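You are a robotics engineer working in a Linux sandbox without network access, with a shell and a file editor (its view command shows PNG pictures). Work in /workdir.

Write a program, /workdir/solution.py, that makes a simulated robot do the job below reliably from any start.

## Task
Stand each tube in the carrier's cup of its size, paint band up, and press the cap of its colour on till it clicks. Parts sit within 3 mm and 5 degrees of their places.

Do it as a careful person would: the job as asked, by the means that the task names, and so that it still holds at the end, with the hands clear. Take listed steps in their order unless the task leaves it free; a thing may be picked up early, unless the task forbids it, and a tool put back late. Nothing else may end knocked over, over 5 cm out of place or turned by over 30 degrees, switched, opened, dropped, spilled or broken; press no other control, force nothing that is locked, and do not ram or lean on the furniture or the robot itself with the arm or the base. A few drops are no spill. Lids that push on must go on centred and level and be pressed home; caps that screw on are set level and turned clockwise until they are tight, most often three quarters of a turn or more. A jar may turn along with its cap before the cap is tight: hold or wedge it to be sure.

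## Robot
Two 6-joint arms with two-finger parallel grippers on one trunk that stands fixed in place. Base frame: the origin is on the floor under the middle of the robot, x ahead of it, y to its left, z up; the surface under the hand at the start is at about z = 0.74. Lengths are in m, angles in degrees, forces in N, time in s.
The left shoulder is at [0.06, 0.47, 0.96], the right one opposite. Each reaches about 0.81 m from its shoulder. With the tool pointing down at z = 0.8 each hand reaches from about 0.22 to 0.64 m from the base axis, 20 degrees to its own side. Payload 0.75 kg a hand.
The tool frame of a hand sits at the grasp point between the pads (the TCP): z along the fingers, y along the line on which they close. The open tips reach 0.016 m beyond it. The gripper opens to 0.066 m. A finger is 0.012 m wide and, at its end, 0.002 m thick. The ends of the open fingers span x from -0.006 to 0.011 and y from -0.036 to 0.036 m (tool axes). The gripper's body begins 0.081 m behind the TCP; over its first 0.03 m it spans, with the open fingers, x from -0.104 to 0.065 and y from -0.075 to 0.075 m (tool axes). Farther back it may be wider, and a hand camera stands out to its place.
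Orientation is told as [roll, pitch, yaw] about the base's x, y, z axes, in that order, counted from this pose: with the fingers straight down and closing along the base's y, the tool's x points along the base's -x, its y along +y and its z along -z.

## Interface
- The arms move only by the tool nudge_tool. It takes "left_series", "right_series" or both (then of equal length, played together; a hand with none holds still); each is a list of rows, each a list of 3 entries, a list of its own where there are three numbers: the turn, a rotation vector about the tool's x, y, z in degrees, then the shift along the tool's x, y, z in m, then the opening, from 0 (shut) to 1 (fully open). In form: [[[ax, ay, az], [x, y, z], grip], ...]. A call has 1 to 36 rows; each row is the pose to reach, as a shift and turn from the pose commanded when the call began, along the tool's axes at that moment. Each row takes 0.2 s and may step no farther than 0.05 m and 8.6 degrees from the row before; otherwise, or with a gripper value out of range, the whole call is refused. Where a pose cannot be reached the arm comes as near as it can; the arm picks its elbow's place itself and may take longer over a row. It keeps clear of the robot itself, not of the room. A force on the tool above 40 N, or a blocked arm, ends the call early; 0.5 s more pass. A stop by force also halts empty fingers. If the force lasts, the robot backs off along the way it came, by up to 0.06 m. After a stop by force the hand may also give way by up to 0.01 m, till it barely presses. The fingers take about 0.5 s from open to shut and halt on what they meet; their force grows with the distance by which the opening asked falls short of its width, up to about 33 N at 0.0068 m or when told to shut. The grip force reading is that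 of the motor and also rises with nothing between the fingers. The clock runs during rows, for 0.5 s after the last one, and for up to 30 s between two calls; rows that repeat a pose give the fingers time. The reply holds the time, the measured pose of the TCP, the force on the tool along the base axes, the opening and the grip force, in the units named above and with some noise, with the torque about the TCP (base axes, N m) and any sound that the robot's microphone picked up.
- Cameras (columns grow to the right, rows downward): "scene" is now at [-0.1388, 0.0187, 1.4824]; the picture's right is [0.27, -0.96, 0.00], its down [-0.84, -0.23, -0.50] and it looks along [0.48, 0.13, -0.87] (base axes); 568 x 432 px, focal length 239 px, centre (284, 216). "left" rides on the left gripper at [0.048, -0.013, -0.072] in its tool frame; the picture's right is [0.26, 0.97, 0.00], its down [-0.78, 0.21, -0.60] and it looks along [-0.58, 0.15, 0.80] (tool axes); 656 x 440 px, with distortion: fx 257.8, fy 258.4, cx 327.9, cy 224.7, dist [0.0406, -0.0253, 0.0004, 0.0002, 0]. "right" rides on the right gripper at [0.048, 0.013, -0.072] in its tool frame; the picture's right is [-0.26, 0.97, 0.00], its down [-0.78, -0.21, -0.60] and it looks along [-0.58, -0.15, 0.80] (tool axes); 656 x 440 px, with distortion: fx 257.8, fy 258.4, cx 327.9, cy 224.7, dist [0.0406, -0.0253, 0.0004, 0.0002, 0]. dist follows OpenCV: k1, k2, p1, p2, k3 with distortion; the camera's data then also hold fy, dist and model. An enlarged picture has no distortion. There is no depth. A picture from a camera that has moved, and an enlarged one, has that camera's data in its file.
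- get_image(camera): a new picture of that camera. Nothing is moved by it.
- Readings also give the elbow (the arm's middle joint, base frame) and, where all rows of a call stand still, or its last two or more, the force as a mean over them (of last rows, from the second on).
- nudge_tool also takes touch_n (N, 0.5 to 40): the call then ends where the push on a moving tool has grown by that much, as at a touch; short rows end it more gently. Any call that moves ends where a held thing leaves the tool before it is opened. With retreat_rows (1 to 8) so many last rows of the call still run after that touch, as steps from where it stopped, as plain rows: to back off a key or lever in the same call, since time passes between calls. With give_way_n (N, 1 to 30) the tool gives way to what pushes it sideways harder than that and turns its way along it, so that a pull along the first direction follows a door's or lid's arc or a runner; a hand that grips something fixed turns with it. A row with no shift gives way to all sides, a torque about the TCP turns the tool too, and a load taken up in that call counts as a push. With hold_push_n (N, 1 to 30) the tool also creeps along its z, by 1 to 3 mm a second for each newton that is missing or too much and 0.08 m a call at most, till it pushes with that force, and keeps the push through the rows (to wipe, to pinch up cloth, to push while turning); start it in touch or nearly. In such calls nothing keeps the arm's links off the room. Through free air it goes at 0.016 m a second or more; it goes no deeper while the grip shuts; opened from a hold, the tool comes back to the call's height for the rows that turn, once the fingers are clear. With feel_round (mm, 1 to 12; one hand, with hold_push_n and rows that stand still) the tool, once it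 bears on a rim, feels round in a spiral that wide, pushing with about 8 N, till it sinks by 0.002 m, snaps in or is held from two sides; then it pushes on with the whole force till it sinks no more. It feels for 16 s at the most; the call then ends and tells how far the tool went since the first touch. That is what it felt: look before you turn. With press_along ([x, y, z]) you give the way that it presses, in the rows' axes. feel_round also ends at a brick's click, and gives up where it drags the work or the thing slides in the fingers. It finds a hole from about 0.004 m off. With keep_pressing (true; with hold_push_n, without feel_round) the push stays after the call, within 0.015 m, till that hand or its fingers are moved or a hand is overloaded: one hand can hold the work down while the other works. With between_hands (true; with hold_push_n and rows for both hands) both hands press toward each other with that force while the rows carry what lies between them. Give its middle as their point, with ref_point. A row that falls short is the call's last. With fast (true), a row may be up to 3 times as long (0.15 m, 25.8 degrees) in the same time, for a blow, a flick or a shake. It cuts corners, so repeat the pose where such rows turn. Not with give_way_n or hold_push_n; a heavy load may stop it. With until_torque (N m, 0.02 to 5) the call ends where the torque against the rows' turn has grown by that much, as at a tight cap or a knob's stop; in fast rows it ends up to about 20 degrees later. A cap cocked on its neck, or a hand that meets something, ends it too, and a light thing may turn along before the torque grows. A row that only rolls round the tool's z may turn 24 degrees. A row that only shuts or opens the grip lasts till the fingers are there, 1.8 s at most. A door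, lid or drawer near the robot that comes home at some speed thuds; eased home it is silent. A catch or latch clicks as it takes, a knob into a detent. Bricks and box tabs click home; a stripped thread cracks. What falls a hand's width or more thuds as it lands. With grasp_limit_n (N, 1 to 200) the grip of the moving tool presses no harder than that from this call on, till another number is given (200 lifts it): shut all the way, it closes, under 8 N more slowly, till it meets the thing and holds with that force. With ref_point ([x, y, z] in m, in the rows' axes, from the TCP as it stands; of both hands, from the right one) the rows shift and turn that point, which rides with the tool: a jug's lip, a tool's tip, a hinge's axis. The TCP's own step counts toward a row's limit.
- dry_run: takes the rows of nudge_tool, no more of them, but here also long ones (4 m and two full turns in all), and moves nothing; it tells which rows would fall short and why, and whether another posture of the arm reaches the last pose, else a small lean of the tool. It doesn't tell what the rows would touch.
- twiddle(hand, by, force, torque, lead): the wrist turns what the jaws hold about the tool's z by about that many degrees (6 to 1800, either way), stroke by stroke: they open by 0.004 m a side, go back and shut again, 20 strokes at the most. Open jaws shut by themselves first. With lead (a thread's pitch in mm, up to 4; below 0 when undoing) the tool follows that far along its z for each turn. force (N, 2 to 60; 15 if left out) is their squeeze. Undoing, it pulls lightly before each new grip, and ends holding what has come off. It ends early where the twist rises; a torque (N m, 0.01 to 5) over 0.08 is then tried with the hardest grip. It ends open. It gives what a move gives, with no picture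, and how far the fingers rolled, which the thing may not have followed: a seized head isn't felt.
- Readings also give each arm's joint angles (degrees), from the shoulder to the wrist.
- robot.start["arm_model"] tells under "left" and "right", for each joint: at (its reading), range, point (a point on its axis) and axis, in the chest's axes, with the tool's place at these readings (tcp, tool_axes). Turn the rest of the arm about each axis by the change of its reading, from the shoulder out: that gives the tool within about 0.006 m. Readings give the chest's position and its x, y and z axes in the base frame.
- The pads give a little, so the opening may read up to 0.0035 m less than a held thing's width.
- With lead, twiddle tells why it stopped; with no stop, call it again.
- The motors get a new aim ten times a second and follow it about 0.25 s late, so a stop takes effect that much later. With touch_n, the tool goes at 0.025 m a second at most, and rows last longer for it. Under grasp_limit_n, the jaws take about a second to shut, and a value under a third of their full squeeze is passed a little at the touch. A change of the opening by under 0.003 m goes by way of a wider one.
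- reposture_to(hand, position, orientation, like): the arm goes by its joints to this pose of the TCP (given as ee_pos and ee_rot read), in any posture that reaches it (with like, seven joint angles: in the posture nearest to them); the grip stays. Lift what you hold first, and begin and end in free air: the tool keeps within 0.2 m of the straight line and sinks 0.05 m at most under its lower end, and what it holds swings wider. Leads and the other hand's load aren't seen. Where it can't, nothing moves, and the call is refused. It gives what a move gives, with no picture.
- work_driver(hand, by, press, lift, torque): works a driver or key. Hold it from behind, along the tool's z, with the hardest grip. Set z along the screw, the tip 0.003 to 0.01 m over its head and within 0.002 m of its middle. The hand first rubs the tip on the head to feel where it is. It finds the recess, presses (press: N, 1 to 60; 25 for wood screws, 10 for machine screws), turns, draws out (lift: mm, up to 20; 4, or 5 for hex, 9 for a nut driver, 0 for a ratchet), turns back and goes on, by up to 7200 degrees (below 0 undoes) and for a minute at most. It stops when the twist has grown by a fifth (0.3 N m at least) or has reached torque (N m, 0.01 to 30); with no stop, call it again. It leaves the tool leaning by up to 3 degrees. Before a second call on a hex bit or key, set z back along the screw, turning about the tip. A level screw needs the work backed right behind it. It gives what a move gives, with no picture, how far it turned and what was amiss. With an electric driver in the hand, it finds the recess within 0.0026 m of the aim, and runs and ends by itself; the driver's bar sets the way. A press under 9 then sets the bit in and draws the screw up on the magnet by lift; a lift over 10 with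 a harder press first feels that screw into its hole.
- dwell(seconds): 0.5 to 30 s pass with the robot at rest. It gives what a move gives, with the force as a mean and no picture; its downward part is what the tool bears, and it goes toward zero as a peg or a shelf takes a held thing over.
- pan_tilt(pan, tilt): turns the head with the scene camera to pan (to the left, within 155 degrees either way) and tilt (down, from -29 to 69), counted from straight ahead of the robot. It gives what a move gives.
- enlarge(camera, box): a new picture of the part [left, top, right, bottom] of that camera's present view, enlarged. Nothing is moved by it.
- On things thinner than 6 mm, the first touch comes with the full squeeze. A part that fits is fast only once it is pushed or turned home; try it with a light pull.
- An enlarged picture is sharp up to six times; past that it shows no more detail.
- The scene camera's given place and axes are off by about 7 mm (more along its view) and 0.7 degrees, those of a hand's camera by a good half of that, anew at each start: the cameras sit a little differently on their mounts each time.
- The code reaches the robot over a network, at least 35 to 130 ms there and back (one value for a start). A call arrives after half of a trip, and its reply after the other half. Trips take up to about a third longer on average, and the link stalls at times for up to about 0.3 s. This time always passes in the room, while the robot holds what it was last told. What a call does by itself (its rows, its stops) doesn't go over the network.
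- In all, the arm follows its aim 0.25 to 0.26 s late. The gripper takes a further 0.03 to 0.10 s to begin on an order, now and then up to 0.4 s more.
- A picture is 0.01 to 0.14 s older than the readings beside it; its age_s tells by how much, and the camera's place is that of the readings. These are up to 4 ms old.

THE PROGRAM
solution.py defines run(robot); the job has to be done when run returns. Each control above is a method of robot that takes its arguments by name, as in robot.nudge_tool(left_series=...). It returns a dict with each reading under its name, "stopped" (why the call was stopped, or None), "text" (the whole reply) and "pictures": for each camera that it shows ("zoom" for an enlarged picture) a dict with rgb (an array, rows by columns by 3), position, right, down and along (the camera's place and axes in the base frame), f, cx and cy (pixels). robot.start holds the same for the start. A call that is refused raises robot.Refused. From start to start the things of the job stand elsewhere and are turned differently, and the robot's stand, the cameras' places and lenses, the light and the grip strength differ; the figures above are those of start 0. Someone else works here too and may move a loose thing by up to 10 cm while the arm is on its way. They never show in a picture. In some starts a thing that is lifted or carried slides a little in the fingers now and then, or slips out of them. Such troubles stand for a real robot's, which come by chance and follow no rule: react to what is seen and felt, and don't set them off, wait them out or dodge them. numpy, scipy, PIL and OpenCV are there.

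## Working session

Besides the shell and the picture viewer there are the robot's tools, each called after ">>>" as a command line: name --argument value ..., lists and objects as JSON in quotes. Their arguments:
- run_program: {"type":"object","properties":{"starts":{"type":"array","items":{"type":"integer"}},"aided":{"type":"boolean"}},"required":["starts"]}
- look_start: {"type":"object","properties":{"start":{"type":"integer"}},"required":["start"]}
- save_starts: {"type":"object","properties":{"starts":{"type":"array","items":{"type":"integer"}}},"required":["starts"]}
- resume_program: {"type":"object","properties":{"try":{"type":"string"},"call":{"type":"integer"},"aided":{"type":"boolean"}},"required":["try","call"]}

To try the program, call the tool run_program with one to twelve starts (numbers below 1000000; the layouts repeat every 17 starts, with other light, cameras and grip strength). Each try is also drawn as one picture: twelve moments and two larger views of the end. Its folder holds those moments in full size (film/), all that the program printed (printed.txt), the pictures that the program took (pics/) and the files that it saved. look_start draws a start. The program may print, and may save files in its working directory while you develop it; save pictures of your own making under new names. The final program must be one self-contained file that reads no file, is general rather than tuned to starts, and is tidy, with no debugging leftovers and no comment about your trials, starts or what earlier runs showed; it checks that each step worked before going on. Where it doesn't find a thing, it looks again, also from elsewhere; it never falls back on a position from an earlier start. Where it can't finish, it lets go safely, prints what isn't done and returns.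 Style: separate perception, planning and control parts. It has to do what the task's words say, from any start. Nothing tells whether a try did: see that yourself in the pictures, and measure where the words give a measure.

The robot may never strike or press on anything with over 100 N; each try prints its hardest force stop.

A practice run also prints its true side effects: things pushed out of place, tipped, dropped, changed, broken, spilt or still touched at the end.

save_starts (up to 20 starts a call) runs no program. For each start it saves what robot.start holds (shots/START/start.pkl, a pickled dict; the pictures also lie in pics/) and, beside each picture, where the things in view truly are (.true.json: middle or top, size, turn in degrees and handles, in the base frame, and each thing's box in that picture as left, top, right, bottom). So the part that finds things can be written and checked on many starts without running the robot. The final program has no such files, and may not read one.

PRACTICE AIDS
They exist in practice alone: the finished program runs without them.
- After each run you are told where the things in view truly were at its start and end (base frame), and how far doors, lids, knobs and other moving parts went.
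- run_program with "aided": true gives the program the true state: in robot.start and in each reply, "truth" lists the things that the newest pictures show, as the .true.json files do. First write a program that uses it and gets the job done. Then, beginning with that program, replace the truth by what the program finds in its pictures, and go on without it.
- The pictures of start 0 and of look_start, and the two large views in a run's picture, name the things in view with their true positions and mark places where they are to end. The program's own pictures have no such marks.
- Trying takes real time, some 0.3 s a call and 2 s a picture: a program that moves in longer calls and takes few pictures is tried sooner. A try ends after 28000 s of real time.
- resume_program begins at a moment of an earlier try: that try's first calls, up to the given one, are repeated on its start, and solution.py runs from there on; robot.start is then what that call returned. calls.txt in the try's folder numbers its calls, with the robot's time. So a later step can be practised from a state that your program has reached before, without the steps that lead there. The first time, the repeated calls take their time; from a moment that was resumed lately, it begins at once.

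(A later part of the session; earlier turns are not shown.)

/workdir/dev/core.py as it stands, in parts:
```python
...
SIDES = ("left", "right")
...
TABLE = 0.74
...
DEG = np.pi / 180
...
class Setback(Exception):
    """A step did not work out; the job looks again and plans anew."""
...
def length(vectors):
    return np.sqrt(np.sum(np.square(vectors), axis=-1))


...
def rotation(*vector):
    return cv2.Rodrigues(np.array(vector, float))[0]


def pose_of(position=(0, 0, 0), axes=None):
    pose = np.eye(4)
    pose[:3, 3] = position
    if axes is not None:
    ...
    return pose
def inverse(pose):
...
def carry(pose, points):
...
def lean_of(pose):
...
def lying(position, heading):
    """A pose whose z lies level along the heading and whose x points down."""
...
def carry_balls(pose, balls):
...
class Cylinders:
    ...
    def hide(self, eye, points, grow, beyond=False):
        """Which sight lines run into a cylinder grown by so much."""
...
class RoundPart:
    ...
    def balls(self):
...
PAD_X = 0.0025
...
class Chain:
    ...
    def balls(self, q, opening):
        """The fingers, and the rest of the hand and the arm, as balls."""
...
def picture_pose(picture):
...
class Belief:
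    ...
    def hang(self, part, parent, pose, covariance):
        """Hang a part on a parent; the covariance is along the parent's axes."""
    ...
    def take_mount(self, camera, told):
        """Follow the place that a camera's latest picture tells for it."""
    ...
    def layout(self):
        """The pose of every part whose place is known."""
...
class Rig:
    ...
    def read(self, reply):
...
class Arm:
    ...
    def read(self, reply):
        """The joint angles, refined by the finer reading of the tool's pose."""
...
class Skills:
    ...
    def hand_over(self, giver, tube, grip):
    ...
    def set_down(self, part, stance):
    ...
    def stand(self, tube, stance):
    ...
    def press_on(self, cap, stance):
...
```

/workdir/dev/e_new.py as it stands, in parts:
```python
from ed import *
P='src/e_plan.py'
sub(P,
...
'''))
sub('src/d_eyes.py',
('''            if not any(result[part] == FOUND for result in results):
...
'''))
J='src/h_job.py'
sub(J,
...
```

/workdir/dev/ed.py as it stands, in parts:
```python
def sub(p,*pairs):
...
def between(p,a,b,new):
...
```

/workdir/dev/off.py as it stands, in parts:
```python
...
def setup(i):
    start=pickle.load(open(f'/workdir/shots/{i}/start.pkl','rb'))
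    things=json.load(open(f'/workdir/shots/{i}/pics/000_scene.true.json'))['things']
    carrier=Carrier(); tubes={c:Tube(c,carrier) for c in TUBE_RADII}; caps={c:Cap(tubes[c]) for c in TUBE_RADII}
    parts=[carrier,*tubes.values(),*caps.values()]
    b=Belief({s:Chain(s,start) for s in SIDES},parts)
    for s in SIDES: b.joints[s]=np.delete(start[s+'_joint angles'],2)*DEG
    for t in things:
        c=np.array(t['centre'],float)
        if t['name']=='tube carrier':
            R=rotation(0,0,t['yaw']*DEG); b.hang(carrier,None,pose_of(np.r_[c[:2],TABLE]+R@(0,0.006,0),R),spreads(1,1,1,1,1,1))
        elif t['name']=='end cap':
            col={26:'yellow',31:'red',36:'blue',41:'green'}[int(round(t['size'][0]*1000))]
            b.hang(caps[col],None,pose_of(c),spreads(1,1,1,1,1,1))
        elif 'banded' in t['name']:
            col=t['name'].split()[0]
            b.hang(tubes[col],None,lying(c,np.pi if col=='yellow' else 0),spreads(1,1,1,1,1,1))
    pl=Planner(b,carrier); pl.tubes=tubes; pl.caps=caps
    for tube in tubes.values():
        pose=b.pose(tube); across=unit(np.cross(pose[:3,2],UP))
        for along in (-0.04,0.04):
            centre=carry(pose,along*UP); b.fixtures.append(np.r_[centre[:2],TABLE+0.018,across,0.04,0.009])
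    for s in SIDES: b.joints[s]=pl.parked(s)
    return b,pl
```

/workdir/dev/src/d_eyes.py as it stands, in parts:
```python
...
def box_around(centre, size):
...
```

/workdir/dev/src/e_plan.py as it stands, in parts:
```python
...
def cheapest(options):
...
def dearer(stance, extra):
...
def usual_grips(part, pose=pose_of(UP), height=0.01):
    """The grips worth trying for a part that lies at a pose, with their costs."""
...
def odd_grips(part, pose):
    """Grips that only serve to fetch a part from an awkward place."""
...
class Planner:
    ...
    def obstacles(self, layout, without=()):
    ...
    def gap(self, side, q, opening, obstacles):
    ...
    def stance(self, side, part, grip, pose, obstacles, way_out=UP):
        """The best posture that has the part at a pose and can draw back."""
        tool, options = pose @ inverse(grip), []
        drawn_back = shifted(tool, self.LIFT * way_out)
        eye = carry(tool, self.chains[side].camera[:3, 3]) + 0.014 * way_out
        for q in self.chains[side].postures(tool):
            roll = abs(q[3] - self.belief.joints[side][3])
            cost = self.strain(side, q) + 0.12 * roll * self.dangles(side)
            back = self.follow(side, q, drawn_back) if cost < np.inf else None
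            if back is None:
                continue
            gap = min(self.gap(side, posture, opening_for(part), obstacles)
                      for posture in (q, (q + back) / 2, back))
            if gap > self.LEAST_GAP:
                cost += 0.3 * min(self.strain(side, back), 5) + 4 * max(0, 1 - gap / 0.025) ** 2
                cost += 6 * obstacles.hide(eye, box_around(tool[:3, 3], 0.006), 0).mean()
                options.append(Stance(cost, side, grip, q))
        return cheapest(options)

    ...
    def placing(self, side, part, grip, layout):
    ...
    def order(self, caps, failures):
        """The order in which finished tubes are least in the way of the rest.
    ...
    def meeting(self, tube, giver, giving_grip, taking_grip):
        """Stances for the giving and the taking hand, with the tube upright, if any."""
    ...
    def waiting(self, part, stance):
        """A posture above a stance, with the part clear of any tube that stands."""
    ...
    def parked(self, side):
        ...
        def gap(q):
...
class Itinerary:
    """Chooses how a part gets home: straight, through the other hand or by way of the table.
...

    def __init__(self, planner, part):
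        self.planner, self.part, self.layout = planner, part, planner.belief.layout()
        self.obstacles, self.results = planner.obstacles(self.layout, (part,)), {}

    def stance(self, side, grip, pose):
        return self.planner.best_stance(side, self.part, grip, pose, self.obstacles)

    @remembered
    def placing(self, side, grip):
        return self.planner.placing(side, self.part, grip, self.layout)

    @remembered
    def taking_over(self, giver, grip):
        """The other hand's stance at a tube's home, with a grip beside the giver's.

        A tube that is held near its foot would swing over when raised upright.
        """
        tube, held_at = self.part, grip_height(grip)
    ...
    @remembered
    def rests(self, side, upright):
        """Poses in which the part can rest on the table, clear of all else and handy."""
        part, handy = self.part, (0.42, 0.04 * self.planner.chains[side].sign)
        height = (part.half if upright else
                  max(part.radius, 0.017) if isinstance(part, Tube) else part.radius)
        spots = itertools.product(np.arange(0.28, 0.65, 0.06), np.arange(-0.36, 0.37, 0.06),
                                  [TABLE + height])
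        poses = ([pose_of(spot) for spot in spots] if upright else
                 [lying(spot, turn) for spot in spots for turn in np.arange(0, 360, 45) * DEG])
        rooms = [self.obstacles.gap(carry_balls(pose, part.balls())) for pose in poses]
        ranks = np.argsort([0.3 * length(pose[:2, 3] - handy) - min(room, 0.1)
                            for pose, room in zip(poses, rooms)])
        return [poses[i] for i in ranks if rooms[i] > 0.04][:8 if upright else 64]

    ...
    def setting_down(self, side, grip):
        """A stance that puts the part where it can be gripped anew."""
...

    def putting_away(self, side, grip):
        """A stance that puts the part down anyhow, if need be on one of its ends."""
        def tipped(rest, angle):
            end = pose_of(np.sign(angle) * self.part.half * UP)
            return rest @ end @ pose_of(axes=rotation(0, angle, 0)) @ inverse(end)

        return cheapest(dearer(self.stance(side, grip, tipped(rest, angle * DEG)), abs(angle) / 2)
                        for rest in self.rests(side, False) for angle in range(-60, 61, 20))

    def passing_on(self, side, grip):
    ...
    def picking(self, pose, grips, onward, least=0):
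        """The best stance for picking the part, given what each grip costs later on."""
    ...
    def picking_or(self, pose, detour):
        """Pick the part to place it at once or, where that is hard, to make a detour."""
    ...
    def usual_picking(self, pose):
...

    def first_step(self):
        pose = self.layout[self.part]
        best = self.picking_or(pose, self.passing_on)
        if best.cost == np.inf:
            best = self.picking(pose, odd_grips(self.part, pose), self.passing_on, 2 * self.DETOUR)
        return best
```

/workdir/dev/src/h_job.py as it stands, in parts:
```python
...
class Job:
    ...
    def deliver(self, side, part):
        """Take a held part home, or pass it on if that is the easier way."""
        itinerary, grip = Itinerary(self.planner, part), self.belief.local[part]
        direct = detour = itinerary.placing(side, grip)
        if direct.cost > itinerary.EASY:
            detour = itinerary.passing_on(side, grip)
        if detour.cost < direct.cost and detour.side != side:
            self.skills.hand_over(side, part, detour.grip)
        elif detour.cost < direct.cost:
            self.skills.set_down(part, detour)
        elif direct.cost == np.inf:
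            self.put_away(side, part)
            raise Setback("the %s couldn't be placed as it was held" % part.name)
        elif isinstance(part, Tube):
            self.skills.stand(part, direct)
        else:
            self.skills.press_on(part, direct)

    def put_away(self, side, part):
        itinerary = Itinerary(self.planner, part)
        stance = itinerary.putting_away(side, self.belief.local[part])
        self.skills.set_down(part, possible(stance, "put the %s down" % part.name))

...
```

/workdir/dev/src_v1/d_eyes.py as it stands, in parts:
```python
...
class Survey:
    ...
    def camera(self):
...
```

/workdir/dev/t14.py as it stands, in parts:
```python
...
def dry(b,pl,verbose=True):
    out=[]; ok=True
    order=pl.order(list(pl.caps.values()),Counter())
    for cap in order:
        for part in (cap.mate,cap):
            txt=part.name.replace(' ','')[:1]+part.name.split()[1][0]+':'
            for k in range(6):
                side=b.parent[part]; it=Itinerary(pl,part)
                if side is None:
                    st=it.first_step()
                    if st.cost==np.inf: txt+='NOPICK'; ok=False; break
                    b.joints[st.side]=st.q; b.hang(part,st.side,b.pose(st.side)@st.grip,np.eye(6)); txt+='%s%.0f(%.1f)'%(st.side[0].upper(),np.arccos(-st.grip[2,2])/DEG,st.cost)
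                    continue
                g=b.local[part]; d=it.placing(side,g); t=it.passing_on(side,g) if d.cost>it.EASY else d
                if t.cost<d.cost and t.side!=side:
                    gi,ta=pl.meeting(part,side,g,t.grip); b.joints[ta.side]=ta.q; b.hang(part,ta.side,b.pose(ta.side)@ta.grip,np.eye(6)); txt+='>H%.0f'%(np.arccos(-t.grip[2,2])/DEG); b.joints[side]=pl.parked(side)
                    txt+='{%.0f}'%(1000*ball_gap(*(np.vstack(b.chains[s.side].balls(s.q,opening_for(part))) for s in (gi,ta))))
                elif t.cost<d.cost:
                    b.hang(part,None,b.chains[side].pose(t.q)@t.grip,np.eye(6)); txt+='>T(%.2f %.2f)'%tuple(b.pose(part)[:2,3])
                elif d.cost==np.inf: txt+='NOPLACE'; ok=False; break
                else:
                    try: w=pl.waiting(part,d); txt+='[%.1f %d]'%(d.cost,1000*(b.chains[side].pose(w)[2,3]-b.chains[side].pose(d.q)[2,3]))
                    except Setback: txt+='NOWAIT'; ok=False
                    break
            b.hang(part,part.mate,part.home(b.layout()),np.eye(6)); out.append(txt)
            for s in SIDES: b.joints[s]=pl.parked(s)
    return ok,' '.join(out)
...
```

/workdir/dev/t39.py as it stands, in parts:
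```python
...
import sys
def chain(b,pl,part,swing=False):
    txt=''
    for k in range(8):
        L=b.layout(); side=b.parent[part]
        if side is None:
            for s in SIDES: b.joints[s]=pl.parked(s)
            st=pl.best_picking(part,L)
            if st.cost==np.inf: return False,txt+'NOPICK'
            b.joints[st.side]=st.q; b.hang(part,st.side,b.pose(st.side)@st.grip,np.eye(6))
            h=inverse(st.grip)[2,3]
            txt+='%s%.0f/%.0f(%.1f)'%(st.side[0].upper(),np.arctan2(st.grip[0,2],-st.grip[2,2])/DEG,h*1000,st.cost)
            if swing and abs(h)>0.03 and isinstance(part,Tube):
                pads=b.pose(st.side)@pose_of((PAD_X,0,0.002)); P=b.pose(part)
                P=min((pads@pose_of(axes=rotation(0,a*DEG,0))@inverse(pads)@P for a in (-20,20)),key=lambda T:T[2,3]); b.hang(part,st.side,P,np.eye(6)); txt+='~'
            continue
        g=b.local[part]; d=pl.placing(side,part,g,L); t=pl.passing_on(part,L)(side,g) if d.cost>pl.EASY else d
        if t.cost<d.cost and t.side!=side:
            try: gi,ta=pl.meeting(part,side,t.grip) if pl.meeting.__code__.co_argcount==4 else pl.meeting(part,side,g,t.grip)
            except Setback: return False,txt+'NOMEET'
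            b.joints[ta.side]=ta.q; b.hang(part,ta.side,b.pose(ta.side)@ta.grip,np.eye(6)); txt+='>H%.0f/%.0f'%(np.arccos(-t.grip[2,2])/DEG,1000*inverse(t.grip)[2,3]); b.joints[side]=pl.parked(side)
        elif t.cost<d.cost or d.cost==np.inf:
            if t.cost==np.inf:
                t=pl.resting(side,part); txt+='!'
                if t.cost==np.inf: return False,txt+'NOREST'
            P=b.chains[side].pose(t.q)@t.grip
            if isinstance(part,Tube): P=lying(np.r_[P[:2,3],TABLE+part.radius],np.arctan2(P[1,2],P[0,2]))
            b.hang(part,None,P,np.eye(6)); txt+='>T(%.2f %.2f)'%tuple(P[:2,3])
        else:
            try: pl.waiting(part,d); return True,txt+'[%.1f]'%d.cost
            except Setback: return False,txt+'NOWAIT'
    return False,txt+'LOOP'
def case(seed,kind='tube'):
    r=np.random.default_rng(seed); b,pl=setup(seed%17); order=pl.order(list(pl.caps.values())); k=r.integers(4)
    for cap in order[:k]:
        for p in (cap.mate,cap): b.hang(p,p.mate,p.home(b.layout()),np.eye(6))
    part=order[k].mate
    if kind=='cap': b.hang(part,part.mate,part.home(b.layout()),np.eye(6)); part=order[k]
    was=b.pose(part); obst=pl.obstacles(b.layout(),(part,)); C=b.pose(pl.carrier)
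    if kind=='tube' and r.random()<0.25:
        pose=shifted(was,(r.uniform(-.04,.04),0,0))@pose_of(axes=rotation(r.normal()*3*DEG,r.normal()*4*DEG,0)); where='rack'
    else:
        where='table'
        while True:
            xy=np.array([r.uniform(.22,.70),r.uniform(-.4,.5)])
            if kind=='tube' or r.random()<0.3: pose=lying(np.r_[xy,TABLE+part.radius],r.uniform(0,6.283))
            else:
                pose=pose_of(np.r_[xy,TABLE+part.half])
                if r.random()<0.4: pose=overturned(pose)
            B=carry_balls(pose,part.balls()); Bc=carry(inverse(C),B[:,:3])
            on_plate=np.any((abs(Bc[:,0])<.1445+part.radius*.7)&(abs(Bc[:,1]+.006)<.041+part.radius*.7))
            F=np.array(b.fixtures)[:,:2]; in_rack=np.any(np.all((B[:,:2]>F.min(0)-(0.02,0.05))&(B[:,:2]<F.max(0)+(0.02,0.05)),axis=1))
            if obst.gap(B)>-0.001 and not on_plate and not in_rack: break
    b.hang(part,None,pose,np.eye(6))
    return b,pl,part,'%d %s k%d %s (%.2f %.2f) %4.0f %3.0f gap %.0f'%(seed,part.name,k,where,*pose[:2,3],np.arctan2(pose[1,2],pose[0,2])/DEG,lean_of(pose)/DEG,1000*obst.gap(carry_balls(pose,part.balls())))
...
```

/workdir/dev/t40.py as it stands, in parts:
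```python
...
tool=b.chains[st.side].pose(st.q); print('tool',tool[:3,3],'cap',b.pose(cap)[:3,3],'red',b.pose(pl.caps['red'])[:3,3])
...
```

```bash
cd /workdir/dev; export OMP_NUM_THREADS=1 OPENBLAS_NUM_THREADS=1; python3 - <<'EOF'
from ed import *
sub('src/e_plan.py',
('''        eye = carry(tool, self.chains[side].camera[:3, 3]) + 0.014 * way_out
''','''        eye = carry(tool, self.belief.local["camera", side][:3, 3]) + 0.01 * way_out
'''),
('obstacles.hide(eye, box_around(tool[:3, 3], 0.006), 0)','obstacles.hide(eye, box_around(pose[:3, 3], 0.008), 0)'))
s=open('src/d_eyes.py').read().rstrip('\n')+'\n\n\n'; open('src/d_eyes.py','w').write(s)
sub('off.py',("    for t in things:\n","    for s in SIDES: b.take_mount(s,picture_pose(start['pictures'][s]))\n    for t in things:\n"))
EOF
python3 build.py; python3 t40.py; cat > t38.py <<'EOF'
from t39 import *
for tilt in (0,8,14):
  for dz in (0,-0.003):
    b,pl=setup(1); t=pl.tubes['green']
    pose=pose_of((0.52,0.328,0.776+dz),rotation(0,0,-3*DEG)@rotation(0,np.pi/2+tilt*DEG,0)); b.hang(t,None,pose,np.eye(6))
    t0=time.time(); print(tilt,dz,chain(b,pl,t,True),'%.0fs'%(time.time()-t0),flush=True)
EOF
python3 - <<'EOF'
from ed import *
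between('t39.py','def chain(','def case(','''def chain(b,pl,part,swing=False):
    txt=''
    for k in range(10):
        side=b.parent[part]; it=Itinerary(pl,part)
        if side is None:
            for s in SIDES: b.joints[s]=pl.parked(s)
            st=it.first_step()
            if st.cost==np.inf: return False,txt+'NOPICK'
            b.joints[st.side]=st.q; b.hang(part,st.side,b.pose(st.side)@st.grip,np.eye(6))
            h=inverse(st.grip)[2,3]
            txt+='%s%.0f/%.0f(%.1f)'%(st.side[0].upper(),np.arctan2(st.grip[0,2],-st.grip[2,2])/DEG,h*1000,st.cost)
            if swing and abs(h)>0.03 and isinstance(part,Tube):
                pads=b.pose(st.side)@pose_of((PAD_X,0,0.002)); P=b.pose(part)
                P=min((pads@pose_of(axes=rotation(0,a*DEG,0))@inverse(pads)@P for a in (-30,30)),key=lambda T:T[2,3]); b.hang(part,st.side,P,np.eye(6)); txt+='~'
            continue
        g=b.local[part]; d=it.placing(side,g); t=it.passing_on(side,g) if d.cost>it.EASY else d
        if t.cost<d.cost and t.side!=side:
            gi,ta=pl.meeting(part,side,g,t.grip)
            b.joints[ta.side]=ta.q; b.hang(part,ta.side,b.pose(ta.side)@ta.grip,np.eye(6)); txt+='>H%.0f/%.0f'%(np.arccos(-t.grip[2,2])/DEG,1000*inverse(t.grip)[2,3]); b.joints[side]=pl.parked(side)
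        elif t.cost<d.cost or d.cost==np.inf:
            if t.cost==np.inf:
                t=it.putting_away(side,g); txt+='!'
                if t.cost==np.inf: return False,txt+'NOREST'
            P=b.chains[side].pose(t.q)@t.grip; txt+='>T(%.2f %.2f l%.0f)'%(*P[:2,3],lean_of(P)/DEG)
            if isinstance(part,Tube): P=lying(np.r_[P[:2,3],TABLE+part.radius],np.arctan2(P[1,2],P[0,2]))
            b.hang(part,None,P,np.eye(6))
        else:
            try: pl.waiting(part,d); return True,txt+'[%.1f]'%d.cost
            except Setback: return False,txt+'NOWAIT'
    return False,txt+'LOOP'
''')
sub('t39.py',("order=pl.order(list(pl.caps.values()))","order=pl.order(list(pl.caps.values()),Counter())"))
EOF
python3 t38.py
```

```text
9.812082831871702 right 29.99999999999999
tool [ 0.35 -0.17  0.76] cap [ 0.35 -0.18  0.75] red [ 0.34 -0.12  0.75]
0 [ 0.359 -0.097  0.8  ] [ 0.364 -0.091  0.806] 0.0 0.0
0.007 [ 0.359 -0.097  0.807] [ 0.364 -0.091  0.813] 0.0 0.0
0.014 [ 0.359 -0.097  0.814] [ 0.364 -0.091  0.82 ] 0.0 0.0
0.02 [ 0.359 -0.097  0.82 ] [ 0.364 -0.091  0.826] 0.0 0.0
0.038 [ 0.359 -0.097  0.838] [ 0.364 -0.091  0.844] 0.0 0.0
0 0 (True, 'L-72/-3(8.0)[1.4]') 3s
0 -0.003 (True, 'L-90/-18(9.6)>T(0.34 0.18 l90)L-72/13(0.4)[0.4]') 7s
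8 0 (True, 'L-72/-3(8.3)[1.4]') 3s
8 -0.003 (True, 'L-90/-18(9.5)>T(0.34 0.18 l90)L-72/13(0.4)[0.4]') 7s
14 0 (True, 'L-80/-3(8.6)[2.5]') 3s
14 -0.003 (True, 'L-80/-3(10.6)[2.5]') 3s
```

```bash
cd /workdir/dev; export OMP_NUM_THREADS=1 OPENBLAS_NUM_THREADS=1; python3 - <<'EOF'
from ed import *
sub('src/e_plan.py',
('''    def first_step(self):
        pose = self.layout[self.part]
        best = self.picking_or(pose, self.passing_on)
        if best.cost == np.inf:
            best = self.picking(pose, odd_grips(self.part, pose), self.passing_on, 2 * self.DETOUR)
        return best
''','''    def first_step(self):
        """The stance in which to pick the part where it lies."""
        pose = self.layout[self.part]
        best = self.picking_or(pose, self.passing_on)
        if best.cost == np.inf:
            best = self.picking(pose, odd_grips(self.part, pose), self.next_step)
        return best

    def next_step(self, side, grip):
        """The stance to which a held part goes next."""
        direct = self.placing(side, grip)
        if direct.cost <= self.EASY:
            return direct
        return cheapest([direct, self.passing_on(side, grip)])
'''))
between('src/h_job.py','        direct = detour = itinerary.placing(side, grip)','    def put_away(self','''        stance = itinerary.next_step(side, grip)
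        if stance.cost == np.inf:
            self.put_away(side, part)
            raise Setback("the %s couldn't be placed as it was held" % part.name)
        if stance.side != side:
            self.skills.hand_over(side, part, stance.grip)
        elif stance is not itinerary.placing(side, grip):
            self.skills.set_down(part, stance)
        elif isinstance(part, Tube):
            self.skills.stand(part, stance)
        else:
            self.skills.press_on(part, stance)

''')
EOF
python3 build.py; (timeout 560 python3 t39.py tube 0 70 > t39a.txt & timeout 560 python3 t39.py cap 0 70 > t39b.txt; wait); cat t39a.txt t39b.txt | cut -c1-170
```

```text
ok   0 yellow tube k3 table (0.24 -0.39)  -67  90 gap 21 R-72/-1(7.1)>H72/42[0.2] 1s
ok   1 blue tube k1 table (0.29 0.45)  112  90 gap 67 L-72/14(1.2)[0.0] 0s
ok   2 green tube k3 table (0.61 -0.32) -144  90 gap 171 R-72/13(0.3)[0.0] 0s
ok   3 green tube k3 rack (0.41 0.28)    2  88 gap -9 L-72/-3(6.5)[0.8] 0s
ok   4 red tube k2 table (0.69 -0.33) -141  90 gap 18 R-72/15(2.8)[0.3] 0s
ok   5 red tube k2 table (0.47 -0.14)   19  90 gap 6 R-80/14(2.0)[0.1] 0s
ok   6 red tube k1 table (0.40 -0.06)   -5  90 gap 55 R-80/14(1.4)[0.2] 0s
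ok   7 green tube k3 table (0.64 -0.40)  -64  90 gap 93 R-80/13(2.4)[0.1] 0s
ok   8 blue tube k2 table (0.41 -0.01)  134  90 gap 19 L-72/14(1.7)[0.4] 0s
ok   9 red tube k1 table (0.51 0.30) -102  90 gap 34 L-72/15(2.3)[0.5] 0s
ok   10 green tube k3 rack (0.42 0.33)   -1  89 gap -8 L-72/-3(7.0)[0.9] 0s
ok   11 yellow tube k0 table (0.51 -0.37)   53  90 gap 30 R-72/15(4.3)[2.9] 0s
ok   12 blue tube k2 table (0.65 0.37)    1  90 gap 174 L-90/-3(11.8)>H72/39[1.4] 0s
ok   13 yellow tube k3 table (0.61 -0.16)   28  90 gap 9 R-120/-3(7.2)>H72/40[0.2] 11s
ok   14 yellow tube k0 table (0.56 0.37) -129  90 gap 56 L-72/-1(5.3)>H72/42[0.2] 1s
ok   15 green tube k3 table (0.39 -0.36) -154  90 gap 57 R-80/13(2.0)[0.0] 0s
ok   16 blue tube k2 table (0.27 -0.09) -136  90 gap 22 R-90/12(4.2)[0.5] 0s
ok   17 red tube k2 rack (0.34 0.26)    4  82 gap -14 L-72/13(1.7)[0.1] 0s
ok   18 yellow tube k3 table (0.35 -0.33)  -11  90 gap 100 R-72/15(0.2)[0.1] 0s
ok   19 blue tube k2 table (0.56 0.30) -166  90 gap 88 L-72/14(0.3)[0.1] 0s
ok   20 green tube k3 table (0.28 0.07)  147  90 gap 27 L-90/12(4.1)[0.5] 0s
ok   21 blue tube k1 table (0.56 -0.32) -133  90 gap 50 R-72/14(0.6)[0.4] 0s
ok   22 yellow tube k3 rack (0.31 0.39) -178  96 gap -11 L-105/42(8.3)~[0.1] 10s
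ok   23 blue tube k0 table (0.28 -0.30) -125  90 gap 7 R-90/12(6.0)[0.4] 0s
ok   24 red tube k1 table (0.58 0.34) -104  90 gap 101 L-72/15(0.5)[0.2] 0s
ok   25 blue tube k2 rack (0.37 0.41)    7  90 gap -10 L-72/13(2.5)[0.5] 0s
ok   26 green tube k3 rack (0.36 0.28)   -5  95 gap -8 L-75/43(7.1)~[7.5] 17s
ok   27 yellow tube k0 table (0.28 -0.11)  -25  90 gap 28 L-90/12(7.0)[0.6] 0s
ok   28 blue tube k2 table (0.59 -0.37)   18  90 gap 151 R-90/12(2.8)[1.4] 0s
ok   29 green tube k3 table (0.47 -0.16)   47  90 gap 66 R-80/-3(6.0)>H72/40[0.2] 1s
ok   30 green tube k0 table (0.26 0.13)  -78  90 gap 49 L-72/13(2.5)[1.5] 0s
ok   31 blue tube k2 rack (0.40 0.31)    3  93 gap -12 L-72/-3(5.9)[2.6] 0s
ok   32 green tube k3 table (0.40 -0.11) -113  90 gap 56 R-72/13(0.3)[0.0] 0s
ok   33 green tube k3 table (0.32 0.06)   87  90 gap 19 L-72/13(0.6)[0.3] 0s
ok   34 green tube k0 table (0.60 0.39)  -36  90 gap 130 L-80/13(3.2)[0.7] 0s
ok   35 green tube k0 table (0.67 0.45)   35  90 gap 51 L-90/12(9.5)[2.7] 3s
ok   36 red tube k1 table (0.45 -0.16)  -86  90 gap 61 R-72/15(0.8)[0.6] 0s
ok   37 yellow tube k0 table (0.25 0.23)  115  90 gap 32 L-80/14(6.1)[2.5] 0s
ok   38 green tube k0 rack (0.46 0.23)   -0  91 gap -9 L-72/-3(8.3)>H72/40[2.9] 4s
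ok   39 yellow tube k3 table (0.29 -0.12) -151  90 gap 37 R-90/12(3.9)[0.5] 0s
ok   40 yellow tube k2 table (0.67 -0.35) -111  90 gap 304 R-72/15(1.6)[0.3] 0s
ok   41 blue tube k2 table (0.28 0.34)  -54  90 gap 11 L-72/14(1.0)[0.0] 0s
ok   42 yellow tube k0 table (0.63 0.23)   34  90 gap 117 L-90/-3(11.1)>H80/39[0.8] 0s
ok   43 blue tube k2 rack (0.35 0.41)    3  82 gap -10 L-90/42(4.9)~[1.1] 4s
ok   44 red tube k2 table (0.63 -0.25)  122  90 gap 52 R-72/-1(7.3)>H72/42[0.6] 0s
ok   45 green tube k3 table (0.59 0.33) -176  90 gap 22 L-72/-3(5.3)>H72/40[0.2] 1s
ok   46 blue tube k2 rack (0.32 0.46)   -2  85 gap -12 L-72/13(0.7)[0.1] 0s
ok   47 green tube k0 table (0.44 -0.31)  -12  90 gap 43 R-72/13(1.6)[1.5] 0s
ok   48 yellow tube k0 table (0.63 0.13) -170  90 gap 110 L-58/1(8.2)>H72/44[0.2] 1s
ok   49 yellow tube k0 table (0.41 0.16) -124  90 gap 2 L-72/15(0.3)[0.1] 0s
ok   50 green tube k3 table (0.48 0.48)   85  90 gap 55 L-72/13(0.5)[0.3] 0s
ok   51 blue tube k1 table (0.60 -0.26)  -90  90 gap 184 R-72/14(1.3)[0.8] 0s
ok   52 yellow tube k3 table (0.47 -0.39) -162  90 gap 217 R-72/15(1.7)[0.1] 0s
ok   53 green tube k3 table (0.54 0.34) -111  90 gap 111 L-72/13(0.3)[0.1] 0s
ok   54 red tube k1 table (0.26 0.12)   31  90 gap 9 L-72/15(1.1)[0.4] 0s
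ok   55 yellow tube k3 table (0.32 -0.19)  177  90 gap 69 R-90/12(1.8)[0.5] 0s
ok   56 blue tube k1 rack (0.38 0.46)   -3  91 gap -9 L-90/42(4.6)~[0.7] 4s
ok   57 blue tube k0 table (0.62 -0.09)  142  90 gap 62 R-72/14(8.4)[0.0] 0s
ok   58 blue tube k2 table (0.34 -0.21)  -56  90 gap 61 R-72/14(0.3)[0.0] 0s
ok   59 green tube k3 table (0.30 -0.39)  -10  90 gap 38 R-72/13(0.2)[0.1] 0s
ok   60 yellow tube k0 rack (0.35 0.34) -176  85 gap -11 L-90/42(6.7)~[0.7] 5s
ok   61 blue tube k1 table (0.54 0.24)  156  90 gap 18 L-72/14(1.3)[0.1] 0s
ok   62 red tube k1 table (0.66 0.06)  -45  90 gap 155 L-135/-24(11.2)>H72/19[0.4] 5s
ok   63 yellow tube k1 table (0.31 0.05)   72  90 gap 13 L75/40(6.1)~[1.5] 10s
ok   64 red tube k2 table (0.25 -0.11)  -51  90 gap 16 R-72/15(0.3)[0.0] 0s
ok   65 yellow tube k0 table (0.40 -0.19)  -21  90 gap 15 R-72/15(0.2)[0.0] 0s
ok   66 green tube k3 table (0.63 -0.31)  158  90 gap 116 R-72/13(0.3)[0.0] 0s
ok   67 green tube k3 rack (0.44 0.18)    1  96 gap -13 L-80/13(1.2)[0.0] 0s
ok   68 blue tube k1 table (0.54 0.16)   -9  90 gap 51 L-90/12(5.4)[2.4] 0s
ok   69 green tube k0 table (0.64 0.26)  172  90 gap 5 L-72/13(0.6)[0.4] 0s
70 of 70
ok   0 yellow cap k3 table (0.35 -0.36)  -67  90 gap 149 R-45/10(7.2)[3.7] 0s
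ok   1 blue cap k1 table (0.68 -0.27)    0 180 gap 206 R-144/-8(11.4)>T(0.34 -0.24 l90)R-55/9(1.7)[0.8] 7s
ok   2 green cap k3 table (0.57 -0.23)   99  90 gap 197 R-90/3(2.6)[0.0] 0s
ok   3 green cap k3 table (0.27 -0.05)    0   0 gap 67 R-30/11(0.3)[0.0] 1s
ok   4 red cap k2 table (0.47 0.48) -141  90 gap 64 L-55/9(8.6)>T(0.34 -0.00 l0)R-30/11(0.3)[0.0] 9s
ok   5 red cap k2 table (0.61 0.06)   19  90 gap 49 L-105/0(8.9)[0.4] 0s
ok   6 red cap k1 table (0.38 -0.07)    0   0 gap 97 L-30/11(0.3)[0.1] 0s
ok   7 green cap k3 table (0.65 0.30)  108  90 gap 189 L-55/9(1.9)[0.5] 0s
ok   8 blue cap k2 table (0.69 -0.11)    0   0 gap 43 R-48/10(5.0)[0.3] 0s
ok   9 red cap k1 table (0.36 0.14)    0   0 gap 14 R-40/11(1.2)[0.1] 0s
ok   10 green cap k3 table (0.29 0.22)    0   0 gap 34 L-40/11(1.8)[0.7] 0s
ok   11 yellow cap k0 table (0.46 0.14)   53  90 gap 66 L-70/7(9.9)>T(0.34 0.12 l90)R-55/9(3.3)[2.0] 11s
ok   12 blue cap k2 table (0.67 -0.23)  126  90 gap 263 R-70/7(7.6)[1.4] 0s
ok   13 yellow cap k3 table (0.63 0.33)   28  90 gap 74 L-90/3(3.4)[0.0] 0s
FAIL 14 yellow cap k0 table (0.48 0.29)    0   0 gap 17 NOPICK 3s
ok   15 green cap k3 table (0.61 -0.09) -154  90 gap 67 R-55/9(5.1)[0.5] 0s
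ok   16 blue cap k2 table (0.43 -0.32)    0   0 gap 222 R-30/11(0.4)[0.2] 0s
ok   17 red cap k2 table (0.30 0.10)    0 180 gap 66 L-138/-7(14.6)>T(0.52 0.12 l90)L-90/3(3.6)[0.0] 4s
ok   18 yellow cap k3 table (0.56 -0.15)  -11  90 gap 167 R-90/3(4.1)[0.1] 0s
ok   19 blue cap k2 table (0.66 -0.15)  112  90 gap 131 R-90/3(10.7)[0.0] 3s
ok   20 green cap k3 table (0.44 -0.29)    0   0 gap 220 R-30/11(0.3)[0.0] 0s
FAIL 21 blue cap k1 table (0.51 0.24) -133  90 gap 1 NOPICK 0s
ok   22 yellow cap k3 table (0.32 -0.32)    0   0 gap 117 R-40/11(0.8)[0.3] 0s
ok   23 blue cap k0 table (0.53 -0.28) -125  90 gap 159 R-55/9(1.8)[0.5] 0s
ok   24 red cap k1 table (0.49 0.39)  -93  90 gap 25 L-90/3(4.5)[0.1] 0s
ok   25 blue cap k2 table (0.22 -0.21)    0 180 gap 16 R-144/-8(10.9)>T(0.34 -0.18 l90)R-55/9(1.3)[0.5] 7s
ok   26 green cap k3 table (0.33 -0.34)    0   0 gap 126 R-30/11(0.3)[0.0] 0s
ok   27 yellow cap k0 table (0.37 -0.29)    0   0 gap 43 R-30/11(6.1)>T(0.40 0.06 l0)L-40/11(0.8)[0.1] 9s
ok   28 blue cap k2 table (0.64 0.29)   18  90 gap 121 L-90/3(13.0)>T(0.34 0.06 l90)R-55/9(1.7)[0.5] 8s
ok   29 green cap k3 table (0.23 -0.05)    0 180 gap 22 L-144/-8(13.4)>T(0.58 0.18 l90)L-90/3(3.4)[0.0] 4s
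ok   30 green cap k0 table (0.43 -0.32)    0   0 gap 134 R-48/10(2.1)[1.3] 0s
ok   31 blue cap k2 table (0.25 0.21)    0   0 gap 48 L-40/11(1.0)[0.0] 0s
ok   32 green cap k3 table (0.69 0.47)    0   0 gap 125 L-40/11(1.4)[0.7] 0s
ok   33 green cap k3 table (0.49 0.42) -148  90 gap 49 L-70/7(2.1)[0.5] 0s
ok   34 green cap k0 table (0.64 -0.18)    0   0 gap 236 R-30/11(0.2)[0.0] 0s
ok   35 green cap k0 table (0.22 0.01)    0   0 gap 13 L-40/11(1.5)[0.8] 1s
ok   36 red cap k1 table (0.47 0.08)    0 180 gap 44 L-144/-8(12.2)>T(0.34 0.06 l90)L-55/9(1.7)[0.6] 4s
ok   37 yellow cap k0 table (0.54 -0.34)    0 180 gap 51 R-144/-8(12.6)>T(0.40 -0.12 l90)R-90/3(2.2)[0.2] 5s
ok   38 green cap k0 table (0.34 0.25)    0   0 gap 28 L-30/11(10.0)>T(0.40 -0.06 l0)R-55/9(4.6)[1.9] 7s
ok   39 yellow cap k3 table (0.48 -0.28)    0   0 gap 239 R-40/11(1.0)[0.3] 0s
ok   40 yellow cap k2 table (0.55 0.45) -111  90 gap 98 L-55/9(1.6)[0.5] 0s
ok   41 blue cap k2 table (0.59 -0.29)    0   0 gap 30 R-30/11(0.3)[0.0] 0s
ok   42 yellow cap k0 table (0.69 0.29)    0 180 gap 219 L-144/-8(16.5)>T(0.46 -0.06 l90)R-90/3(3.1)[0.2] 1s
ok   43 blue cap k2 table (0.24 -0.38)    0   0 gap 37 R-30/11(0.3)[0.0] 0s
ok   44 red cap k2 table (0.34 -0.03)    0 180 gap 94 L-144/-8(12.2)>T(0.40 0.12 l90)L-90/3(2.2)[0.2] 8s
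ok   45 green cap k3 table (0.59 0.32)    0   0 gap 83 L-30/11(5.5)>T(0.46 0.00 l0)R-30/11(0.1)[0.0] 7s
ok   46 blue cap k2 table (0.26 -0.15)    0   0 gap 52 R-30/11(1.5)[1.2] 0s
ok   47 green cap k0 table (0.37 -0.22)    0   0 gap 54 R-48/10(2.1)[1.3] 0s
FAIL 48 yellow cap k0 table (0.51 0.06)    0   0 gap 51 NOPICK 3s
ok   49 yellow cap k0 table (0.23 0.30)    0   0 gap 28 L-40/11(0.7)[0.1] 0s
ok   50 green cap k3 table (0.62 0.09)    0 180 gap 109 L-144/-8(11.7)>T(0.34 -0.00 l90)R-55/9(1.6)[0.5] 3s
ok   51 blue cap k1 table (0.37 -0.17)  -77  90 gap 19 R-70/7(2.5)[0.9] 0s
FAIL 52 yellow cap k3 table (0.68 -0.04)   88  90 gap 82 NOPICK 0s
ok   53 green cap k3 table (0.57 -0.10)    0 180 gap 73 R-144/-8(10.8)>T(0.34 -0.18 l90)R-55/9(1.3)[0.5] 6s
ok   54 red cap k1 table (0.47 -0.33)    0 180 gap 3 R-144/-8(12.0)>T(0.34 -0.12 l90)R-70/7(1.9)[0.5] 4s
ok   55 yellow cap k3 table (0.58 0.23)    0 180 gap 78 L-138/-7(12.3)>T(0.34 0.00 l90)R-70/7(1.6)[0.0] 4s
ok   56 blue cap k1 table (0.23 0.48)    0   0 gap 24 L-30/11(2.4)[0.6] 0s
ok   57 blue cap k0 table (0.30 -0.01)    0 180 gap 90 R-144/-8(11.6)>T(0.46 -0.18 l90)R-55/9(1.6)[0.5] 5s
ok   58 blue cap k2 table (0.64 -0.18)  -56  90 gap 40 R-90/3(7.3)[0.0] 0s
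ok   59 green cap k3 table (0.62 -0.29)    0 180 gap 218 R-144/-8(11.2)>T(0.40 -0.18 l90)R-70/7(1.7)[0.4] 6s
ok   60 yellow cap k0 table (0.23 -0.35)    0   0 gap 34 R-48/10(2.7)[1.2] 0s
ok   61 blue cap k1 table (0.59 0.20)    0   0 gap 35 L-40/11(0.8)[0.1] 0s
ok   62 red cap k1 table (0.58 0.30) -110  90 gap 58 L-70/7(8.5)>T(0.34 0.12 l90)R-55/9(1.8)[0.5] 10s
ok   63 yellow cap k1 table (0.70 -0.22)    0 180 gap 284 R-138/-7(12.2)>T(0.40 -0.18 l90)R-70/7(1.4)[0.1] 3s
ok   64 red cap k2 table (0.47 -0.34)    0   0 gap 234 R-30/11(0.5)[0.2] 0s
ok   65 yellow cap k0 table (0.23 -0.12)  -20  90 gap 22 R-55/9(1.8)[0.5] 0s
ok   66 green cap k3 table (0.55 -0.33)    0   0 gap 263 R-30/11(0.4)[0.1] 0s
ok   67 green cap k3 table (0.28 0.06) -145  90 gap 73 L-90/3(2.3)[0.0] 0s
ok   68 blue cap k1 table (0.63 0.21)    0   0 gap 192 L-30/11(0.1)[0.0] 0s
ok   69 green cap k0 table (0.57 -0.39)    0   0 gap 186 R-30/11(6.8)>T(0.34 0.12 l0)L-48/10(1.3)[0.4] 9s
66 of 70
```

```bash
cd /workdir/dev; export OMP_NUM_THREADS=1 OPENBLAS_NUM_THREADS=1; cat > t41.py <<'EOF'
from t39 import *
np.set_printoptions(precision=3)
for seed in map(int,sys.argv[2:]):
    b,pl,part,txt=case(seed,sys.argv[1]); print(txt); it=Itinerary(pl,part); pose=b.pose(part)
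    print({p.name:tuple(T[:3,3].round(2)) for p,T in b.layout().items()})
    for side in SIDES:
        ok=[(int(np.arctan2(g[0,2],-g[2,2])/DEG),round(s.cost,1),round(it.placing(side,g).cost,1),round(it.setting_down(side,g).cost,1)) for e,g in usual_grips(part,pose)+odd_grips(part,pose) for s in [it.stance(side,g,pose)] if s.cost<np.inf]
        print(side,ok)
        print('  rests',[tuple(r[:2,3].round(2)) for r in it.rests(side,True)])
EOF
python3 t41.py cap 14 48 52 21 | sed 's/np.float64//g'
```

```text
14 yellow cap k0 table (0.48 0.29)    0   0 gap 17
{'carrier': ((0.49), (-0.07), (0.74)), 'yellow tube': ((0.56), (-0.14), (0.81)), 'red tube': ((0.39), (0.11), (0.77)), 'blue tube': ((0.39), (0.31), (0.77)), 'green tube': ((0.39), (0.18), (0.78)), 'yellow cap': ((0.48), (0.29), (0.75)), 'red cap': ((0.3), (-0.1), (0.75)), 'blue cap': ((0.42), (-0.3), (0.75)), 'green cap': ((0.49), (-0.26), (0.75))}
left [(0, (0.3), inf, (inf)), (-14, (0.4), inf, (inf)), (-29, (0.6), inf, (inf)), (-40, (2.0), inf, (inf)), (-48, (2.9), inf, (inf)), (-55, (3.5), inf, (inf)), (-35, (1.3), inf, (inf)), (35, (1.3), inf, (inf)), (-45, (2.6), inf, (inf))]
  rests [((0.58), (0.06)), ((0.58), (0.12)), ((0.58), (0.18)), ((0.58), (0.0)), ((0.64), (0.06)), ((0.52), (0.06)), ((0.64), (0.0)), ((0.64), (0.12))]
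right []
  rests [((0.58), (0.06)), ((0.4), (-0.18)), ((0.4), (-0.12)), ((0.58), (0.0)), ((0.64), (0.0)), ((0.58), (0.12)), ((0.28), (0.0)), ((0.64), (0.06))]
48 yellow cap k0 table (0.51 0.06)    0   0 gap 51
{'carrier': ((0.49), (-0.07), (0.74)), 'yellow tube': ((0.56), (-0.14), (0.81)), 'red tube': ((0.39), (0.11), (0.77)), 'blue tube': ((0.39), (0.31), (0.77)), 'green tube': ((0.39), (0.18), (0.78)), 'yellow cap': ((0.51), (0.06), (0.75)), 'red cap': ((0.3), (-0.1), (0.75)), 'blue cap': ((0.42), (-0.3), (0.75)), 'green cap': ((0.49), (-0.26), (0.75))}
left [(-14, (0.2), inf, (inf)), (-29, (1.0), inf, (inf)), (-40, (1.1), inf, (inf)), (-48, (1.3), inf, (inf)), (-55, (4.7), inf, (inf)), (-35, (1.2), inf, (inf)), (35, (1.2), inf, (inf)), (-45, (1.3), inf, (inf))]
  rests [((0.58), (0.06)), ((0.58), (0.12)), ((0.58), (0.18)), ((0.58), (0.0)), ((0.64), (0.06)), ((0.52), (0.06)), ((0.64), (0.0)), ((0.64), (0.12))]
right []
  rests [((0.58), (0.06)), ((0.4), (-0.18)), ((0.4), (-0.12)), ((0.58), (0.0)), ((0.64), (0.0)), ((0.58), (0.12)), ((0.28), (0.0)), ((0.64), (0.06))]
52 yellow cap k3 table (0.68 -0.04)   88  90 gap 82
{'carrier': ((0.52), (0.05), (0.74)), 'yellow tube': ((0.42), (0.03), (0.81)), 'red tube': ((0.48), (0.04), (0.81)), 'blue tube': ((0.55), (0.06), (0.81)), 'green tube': ((0.63), (0.07), (0.81)), 'yellow cap': ((0.68), (-0.04), (0.75)), 'red cap': ((0.48), (0.04), (0.87)), 'blue cap': ((0.55), (0.06), (0.87)), 'green cap': ((0.63), (0.07), (0.87))}
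left []
  rests [((0.34), (-0.06)), ((0.34), (0.12)), ((0.4), (-0.12)), ((0.46), (-0.12)), ((0.34), (0.18)), ((0.34), (-0.12)), ((0.52), (-0.12)), ((0.46), (-0.06))]
right []
  rests [((0.4), (-0.12)), ((0.46), (-0.12)), ((0.34), (-0.06)), ((0.34), (-0.12)), ((0.52), (-0.12)), ((0.46), (-0.06)), ((0.4), (-0.18)), ((0.4), (-0.06))]
21 blue cap k1 table (0.51 0.24) -133  90 gap 1
{'carrier': ((0.63), (-0.17), (0.74)), 'yellow tube': ((0.44), (0.29), (0.77)), 'red tube': ((0.44), (0.16), (0.77)), 'blue tube': ((0.66), (-0.15), (0.81)), 'green tube': ((0.72), (-0.11), (0.81)), 'yellow cap': ((0.68), (-0.39), (0.75)), 'red cap': ((0.3), (-0.21), (0.75)), 'blue cap': ((0.51), (0.24), (0.76)), 'green cap': ((0.72), (-0.11), (0.87))}
left []
  rests [((0.4), (0.0)), ((0.46), (0.0)), ((0.34), (0.0)), ((0.4), (-0.06)), ((0.52), (0.0)), ((0.46), (-0.06)), ((0.34), (-0.06)), ((0.52), (-0.06))]
right []
  rests [((0.4), (-0.06)), ((0.4), (0.0)), ((0.46), (-0.06)), ((0.46), (0.0)), ((0.34), (-0.06)), ((0.34), (0.0)), ((0.52), (-0.06)), ((0.4), (-0.12))]
```

```bash
cd /workdir/dev; export OMP_NUM_THREADS=1 OPENBLAS_NUM_THREADS=1; python3 - <<'EOF'
from ed import *
P='src/e_plan.py'
sub(P,('''    def stance(self, side, grip, pose):
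        return self.planner.best_stance''','''    @remembered
    def stance(self, side, grip, pose):
        return self.planner.best_stance'''),
('''                        for rest in self.rests(side, False) for angle in range(-60, 61, 20))''',
 '''                        for rest in self.rests(False) for angle in range(-60, 61, 20))'''))
between(P,'    def rests(self, side, upright):','    def putting_away(self','''    def rests(self, upright):
        """Poses in which the part can rest on the table, the roomy and central ones first."""
        part = self.part
        height = (part.half if upright else
                  max(part.radius, 0.017) if isinstance(part, Tube) else part.radius)
        spots = itertools.product(np.arange(0.28, 0.65, 0.06), np.arange(-0.36, 0.37, 0.06),
                                  [TABLE + height])
        poses = ([pose_of(spot) for spot in spots] if upright else
                 [lying(spot, turn) for spot in spots for turn in np.arange(0, 360, 45) * DEG])
        rooms = [self.obstacles.gap(carry_balls(pose, part.balls())) for pose in poses]
        ranks = np.argsort([0.3 * length(pose[:2, 3] - (0.42, 0)) - min(room, 0.1)
                            for pose, room in zip(poses, rooms)])
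        return [poses[i] for i in ranks if rooms[i] > 0.04][:30 if upright else 200]

    def setting_down(self, side, grip):
        """The best of the first few stances that put the part where it can be gripped anew.

        A cap is stood on its rim if the hand then clears the table.
        """
        upright = isinstance(self.part, Cap) and -grip[2, 2] > np.cos(62 * DEG)
        options = (dearer(self.stance(side, grip, rest), self.usual_picking(rest).cost)
                   for rest in self.rests(upright) if self.stance(side, grip, rest).cost < self.EASY)
        options = (option for option in options if option.cost < np.inf)
        return dearer(cheapest(itertools.islice(options, 6 if upright else 24)), self.DETOUR)

''')
EOF
python3 build.py; (timeout 560 python3 t39.py tube 70 170 > t39a.txt & timeout 560 python3 t39.py cap 0 100 > t39b.txt; wait); grep -v "^ok.* [0-9]s$" t39a.txt t39b.txt | cut -c1-170; grep -c . t39a.txt t39b.txt
```

```text
t39a.txt:ok   79 yellow tube k0 rack (0.47 0.39) -178  95 gap -11 L90/18(16.2)>T(0.40 0.06 l90)R-72/15(3.4)[2.9] 16s
t39a.txt:ok   106 red tube k2 rack (0.41 0.16)   -8  92 gap -10 L-90/22(11.2)>T(0.34 -0.00 l90)R-72/15(0.5)[0.3] 18s
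t39a.txt:ok   113 red tube k1 rack (0.41 0.26)    7  94 gap -10 L-105/22(12.1)>T(0.40 0.06 l90)R-72/15(1.2)[0.3] 20s
t39a.txt:ok   123 green tube k0 rack (0.42 0.23)   -1  94 gap -12 L-90/2(10.0)>H80/45[2.0] 24s
t39a.txt:ok   136 yellow tube k3 rack (0.31 0.39)  175  93 gap -11 L-90/42(9.3)~[0.2] 14s
t39b.txt:ok   14 yellow cap k0 table (0.48 0.29)    0   0 gap 17 L-30/11(6.2)>T(0.28 -0.00 l0)R-30/11(0.3)[0.0] 11s
t39b.txt:FAIL 21 blue cap k1 table (0.51 0.24) -133  90 gap 1 NOPICK 0s
t39b.txt:FAIL 52 yellow cap k3 table (0.68 -0.04)   88  90 gap 82 NOPICK 0s
t39a.txt:93
t39b.txt:77
```

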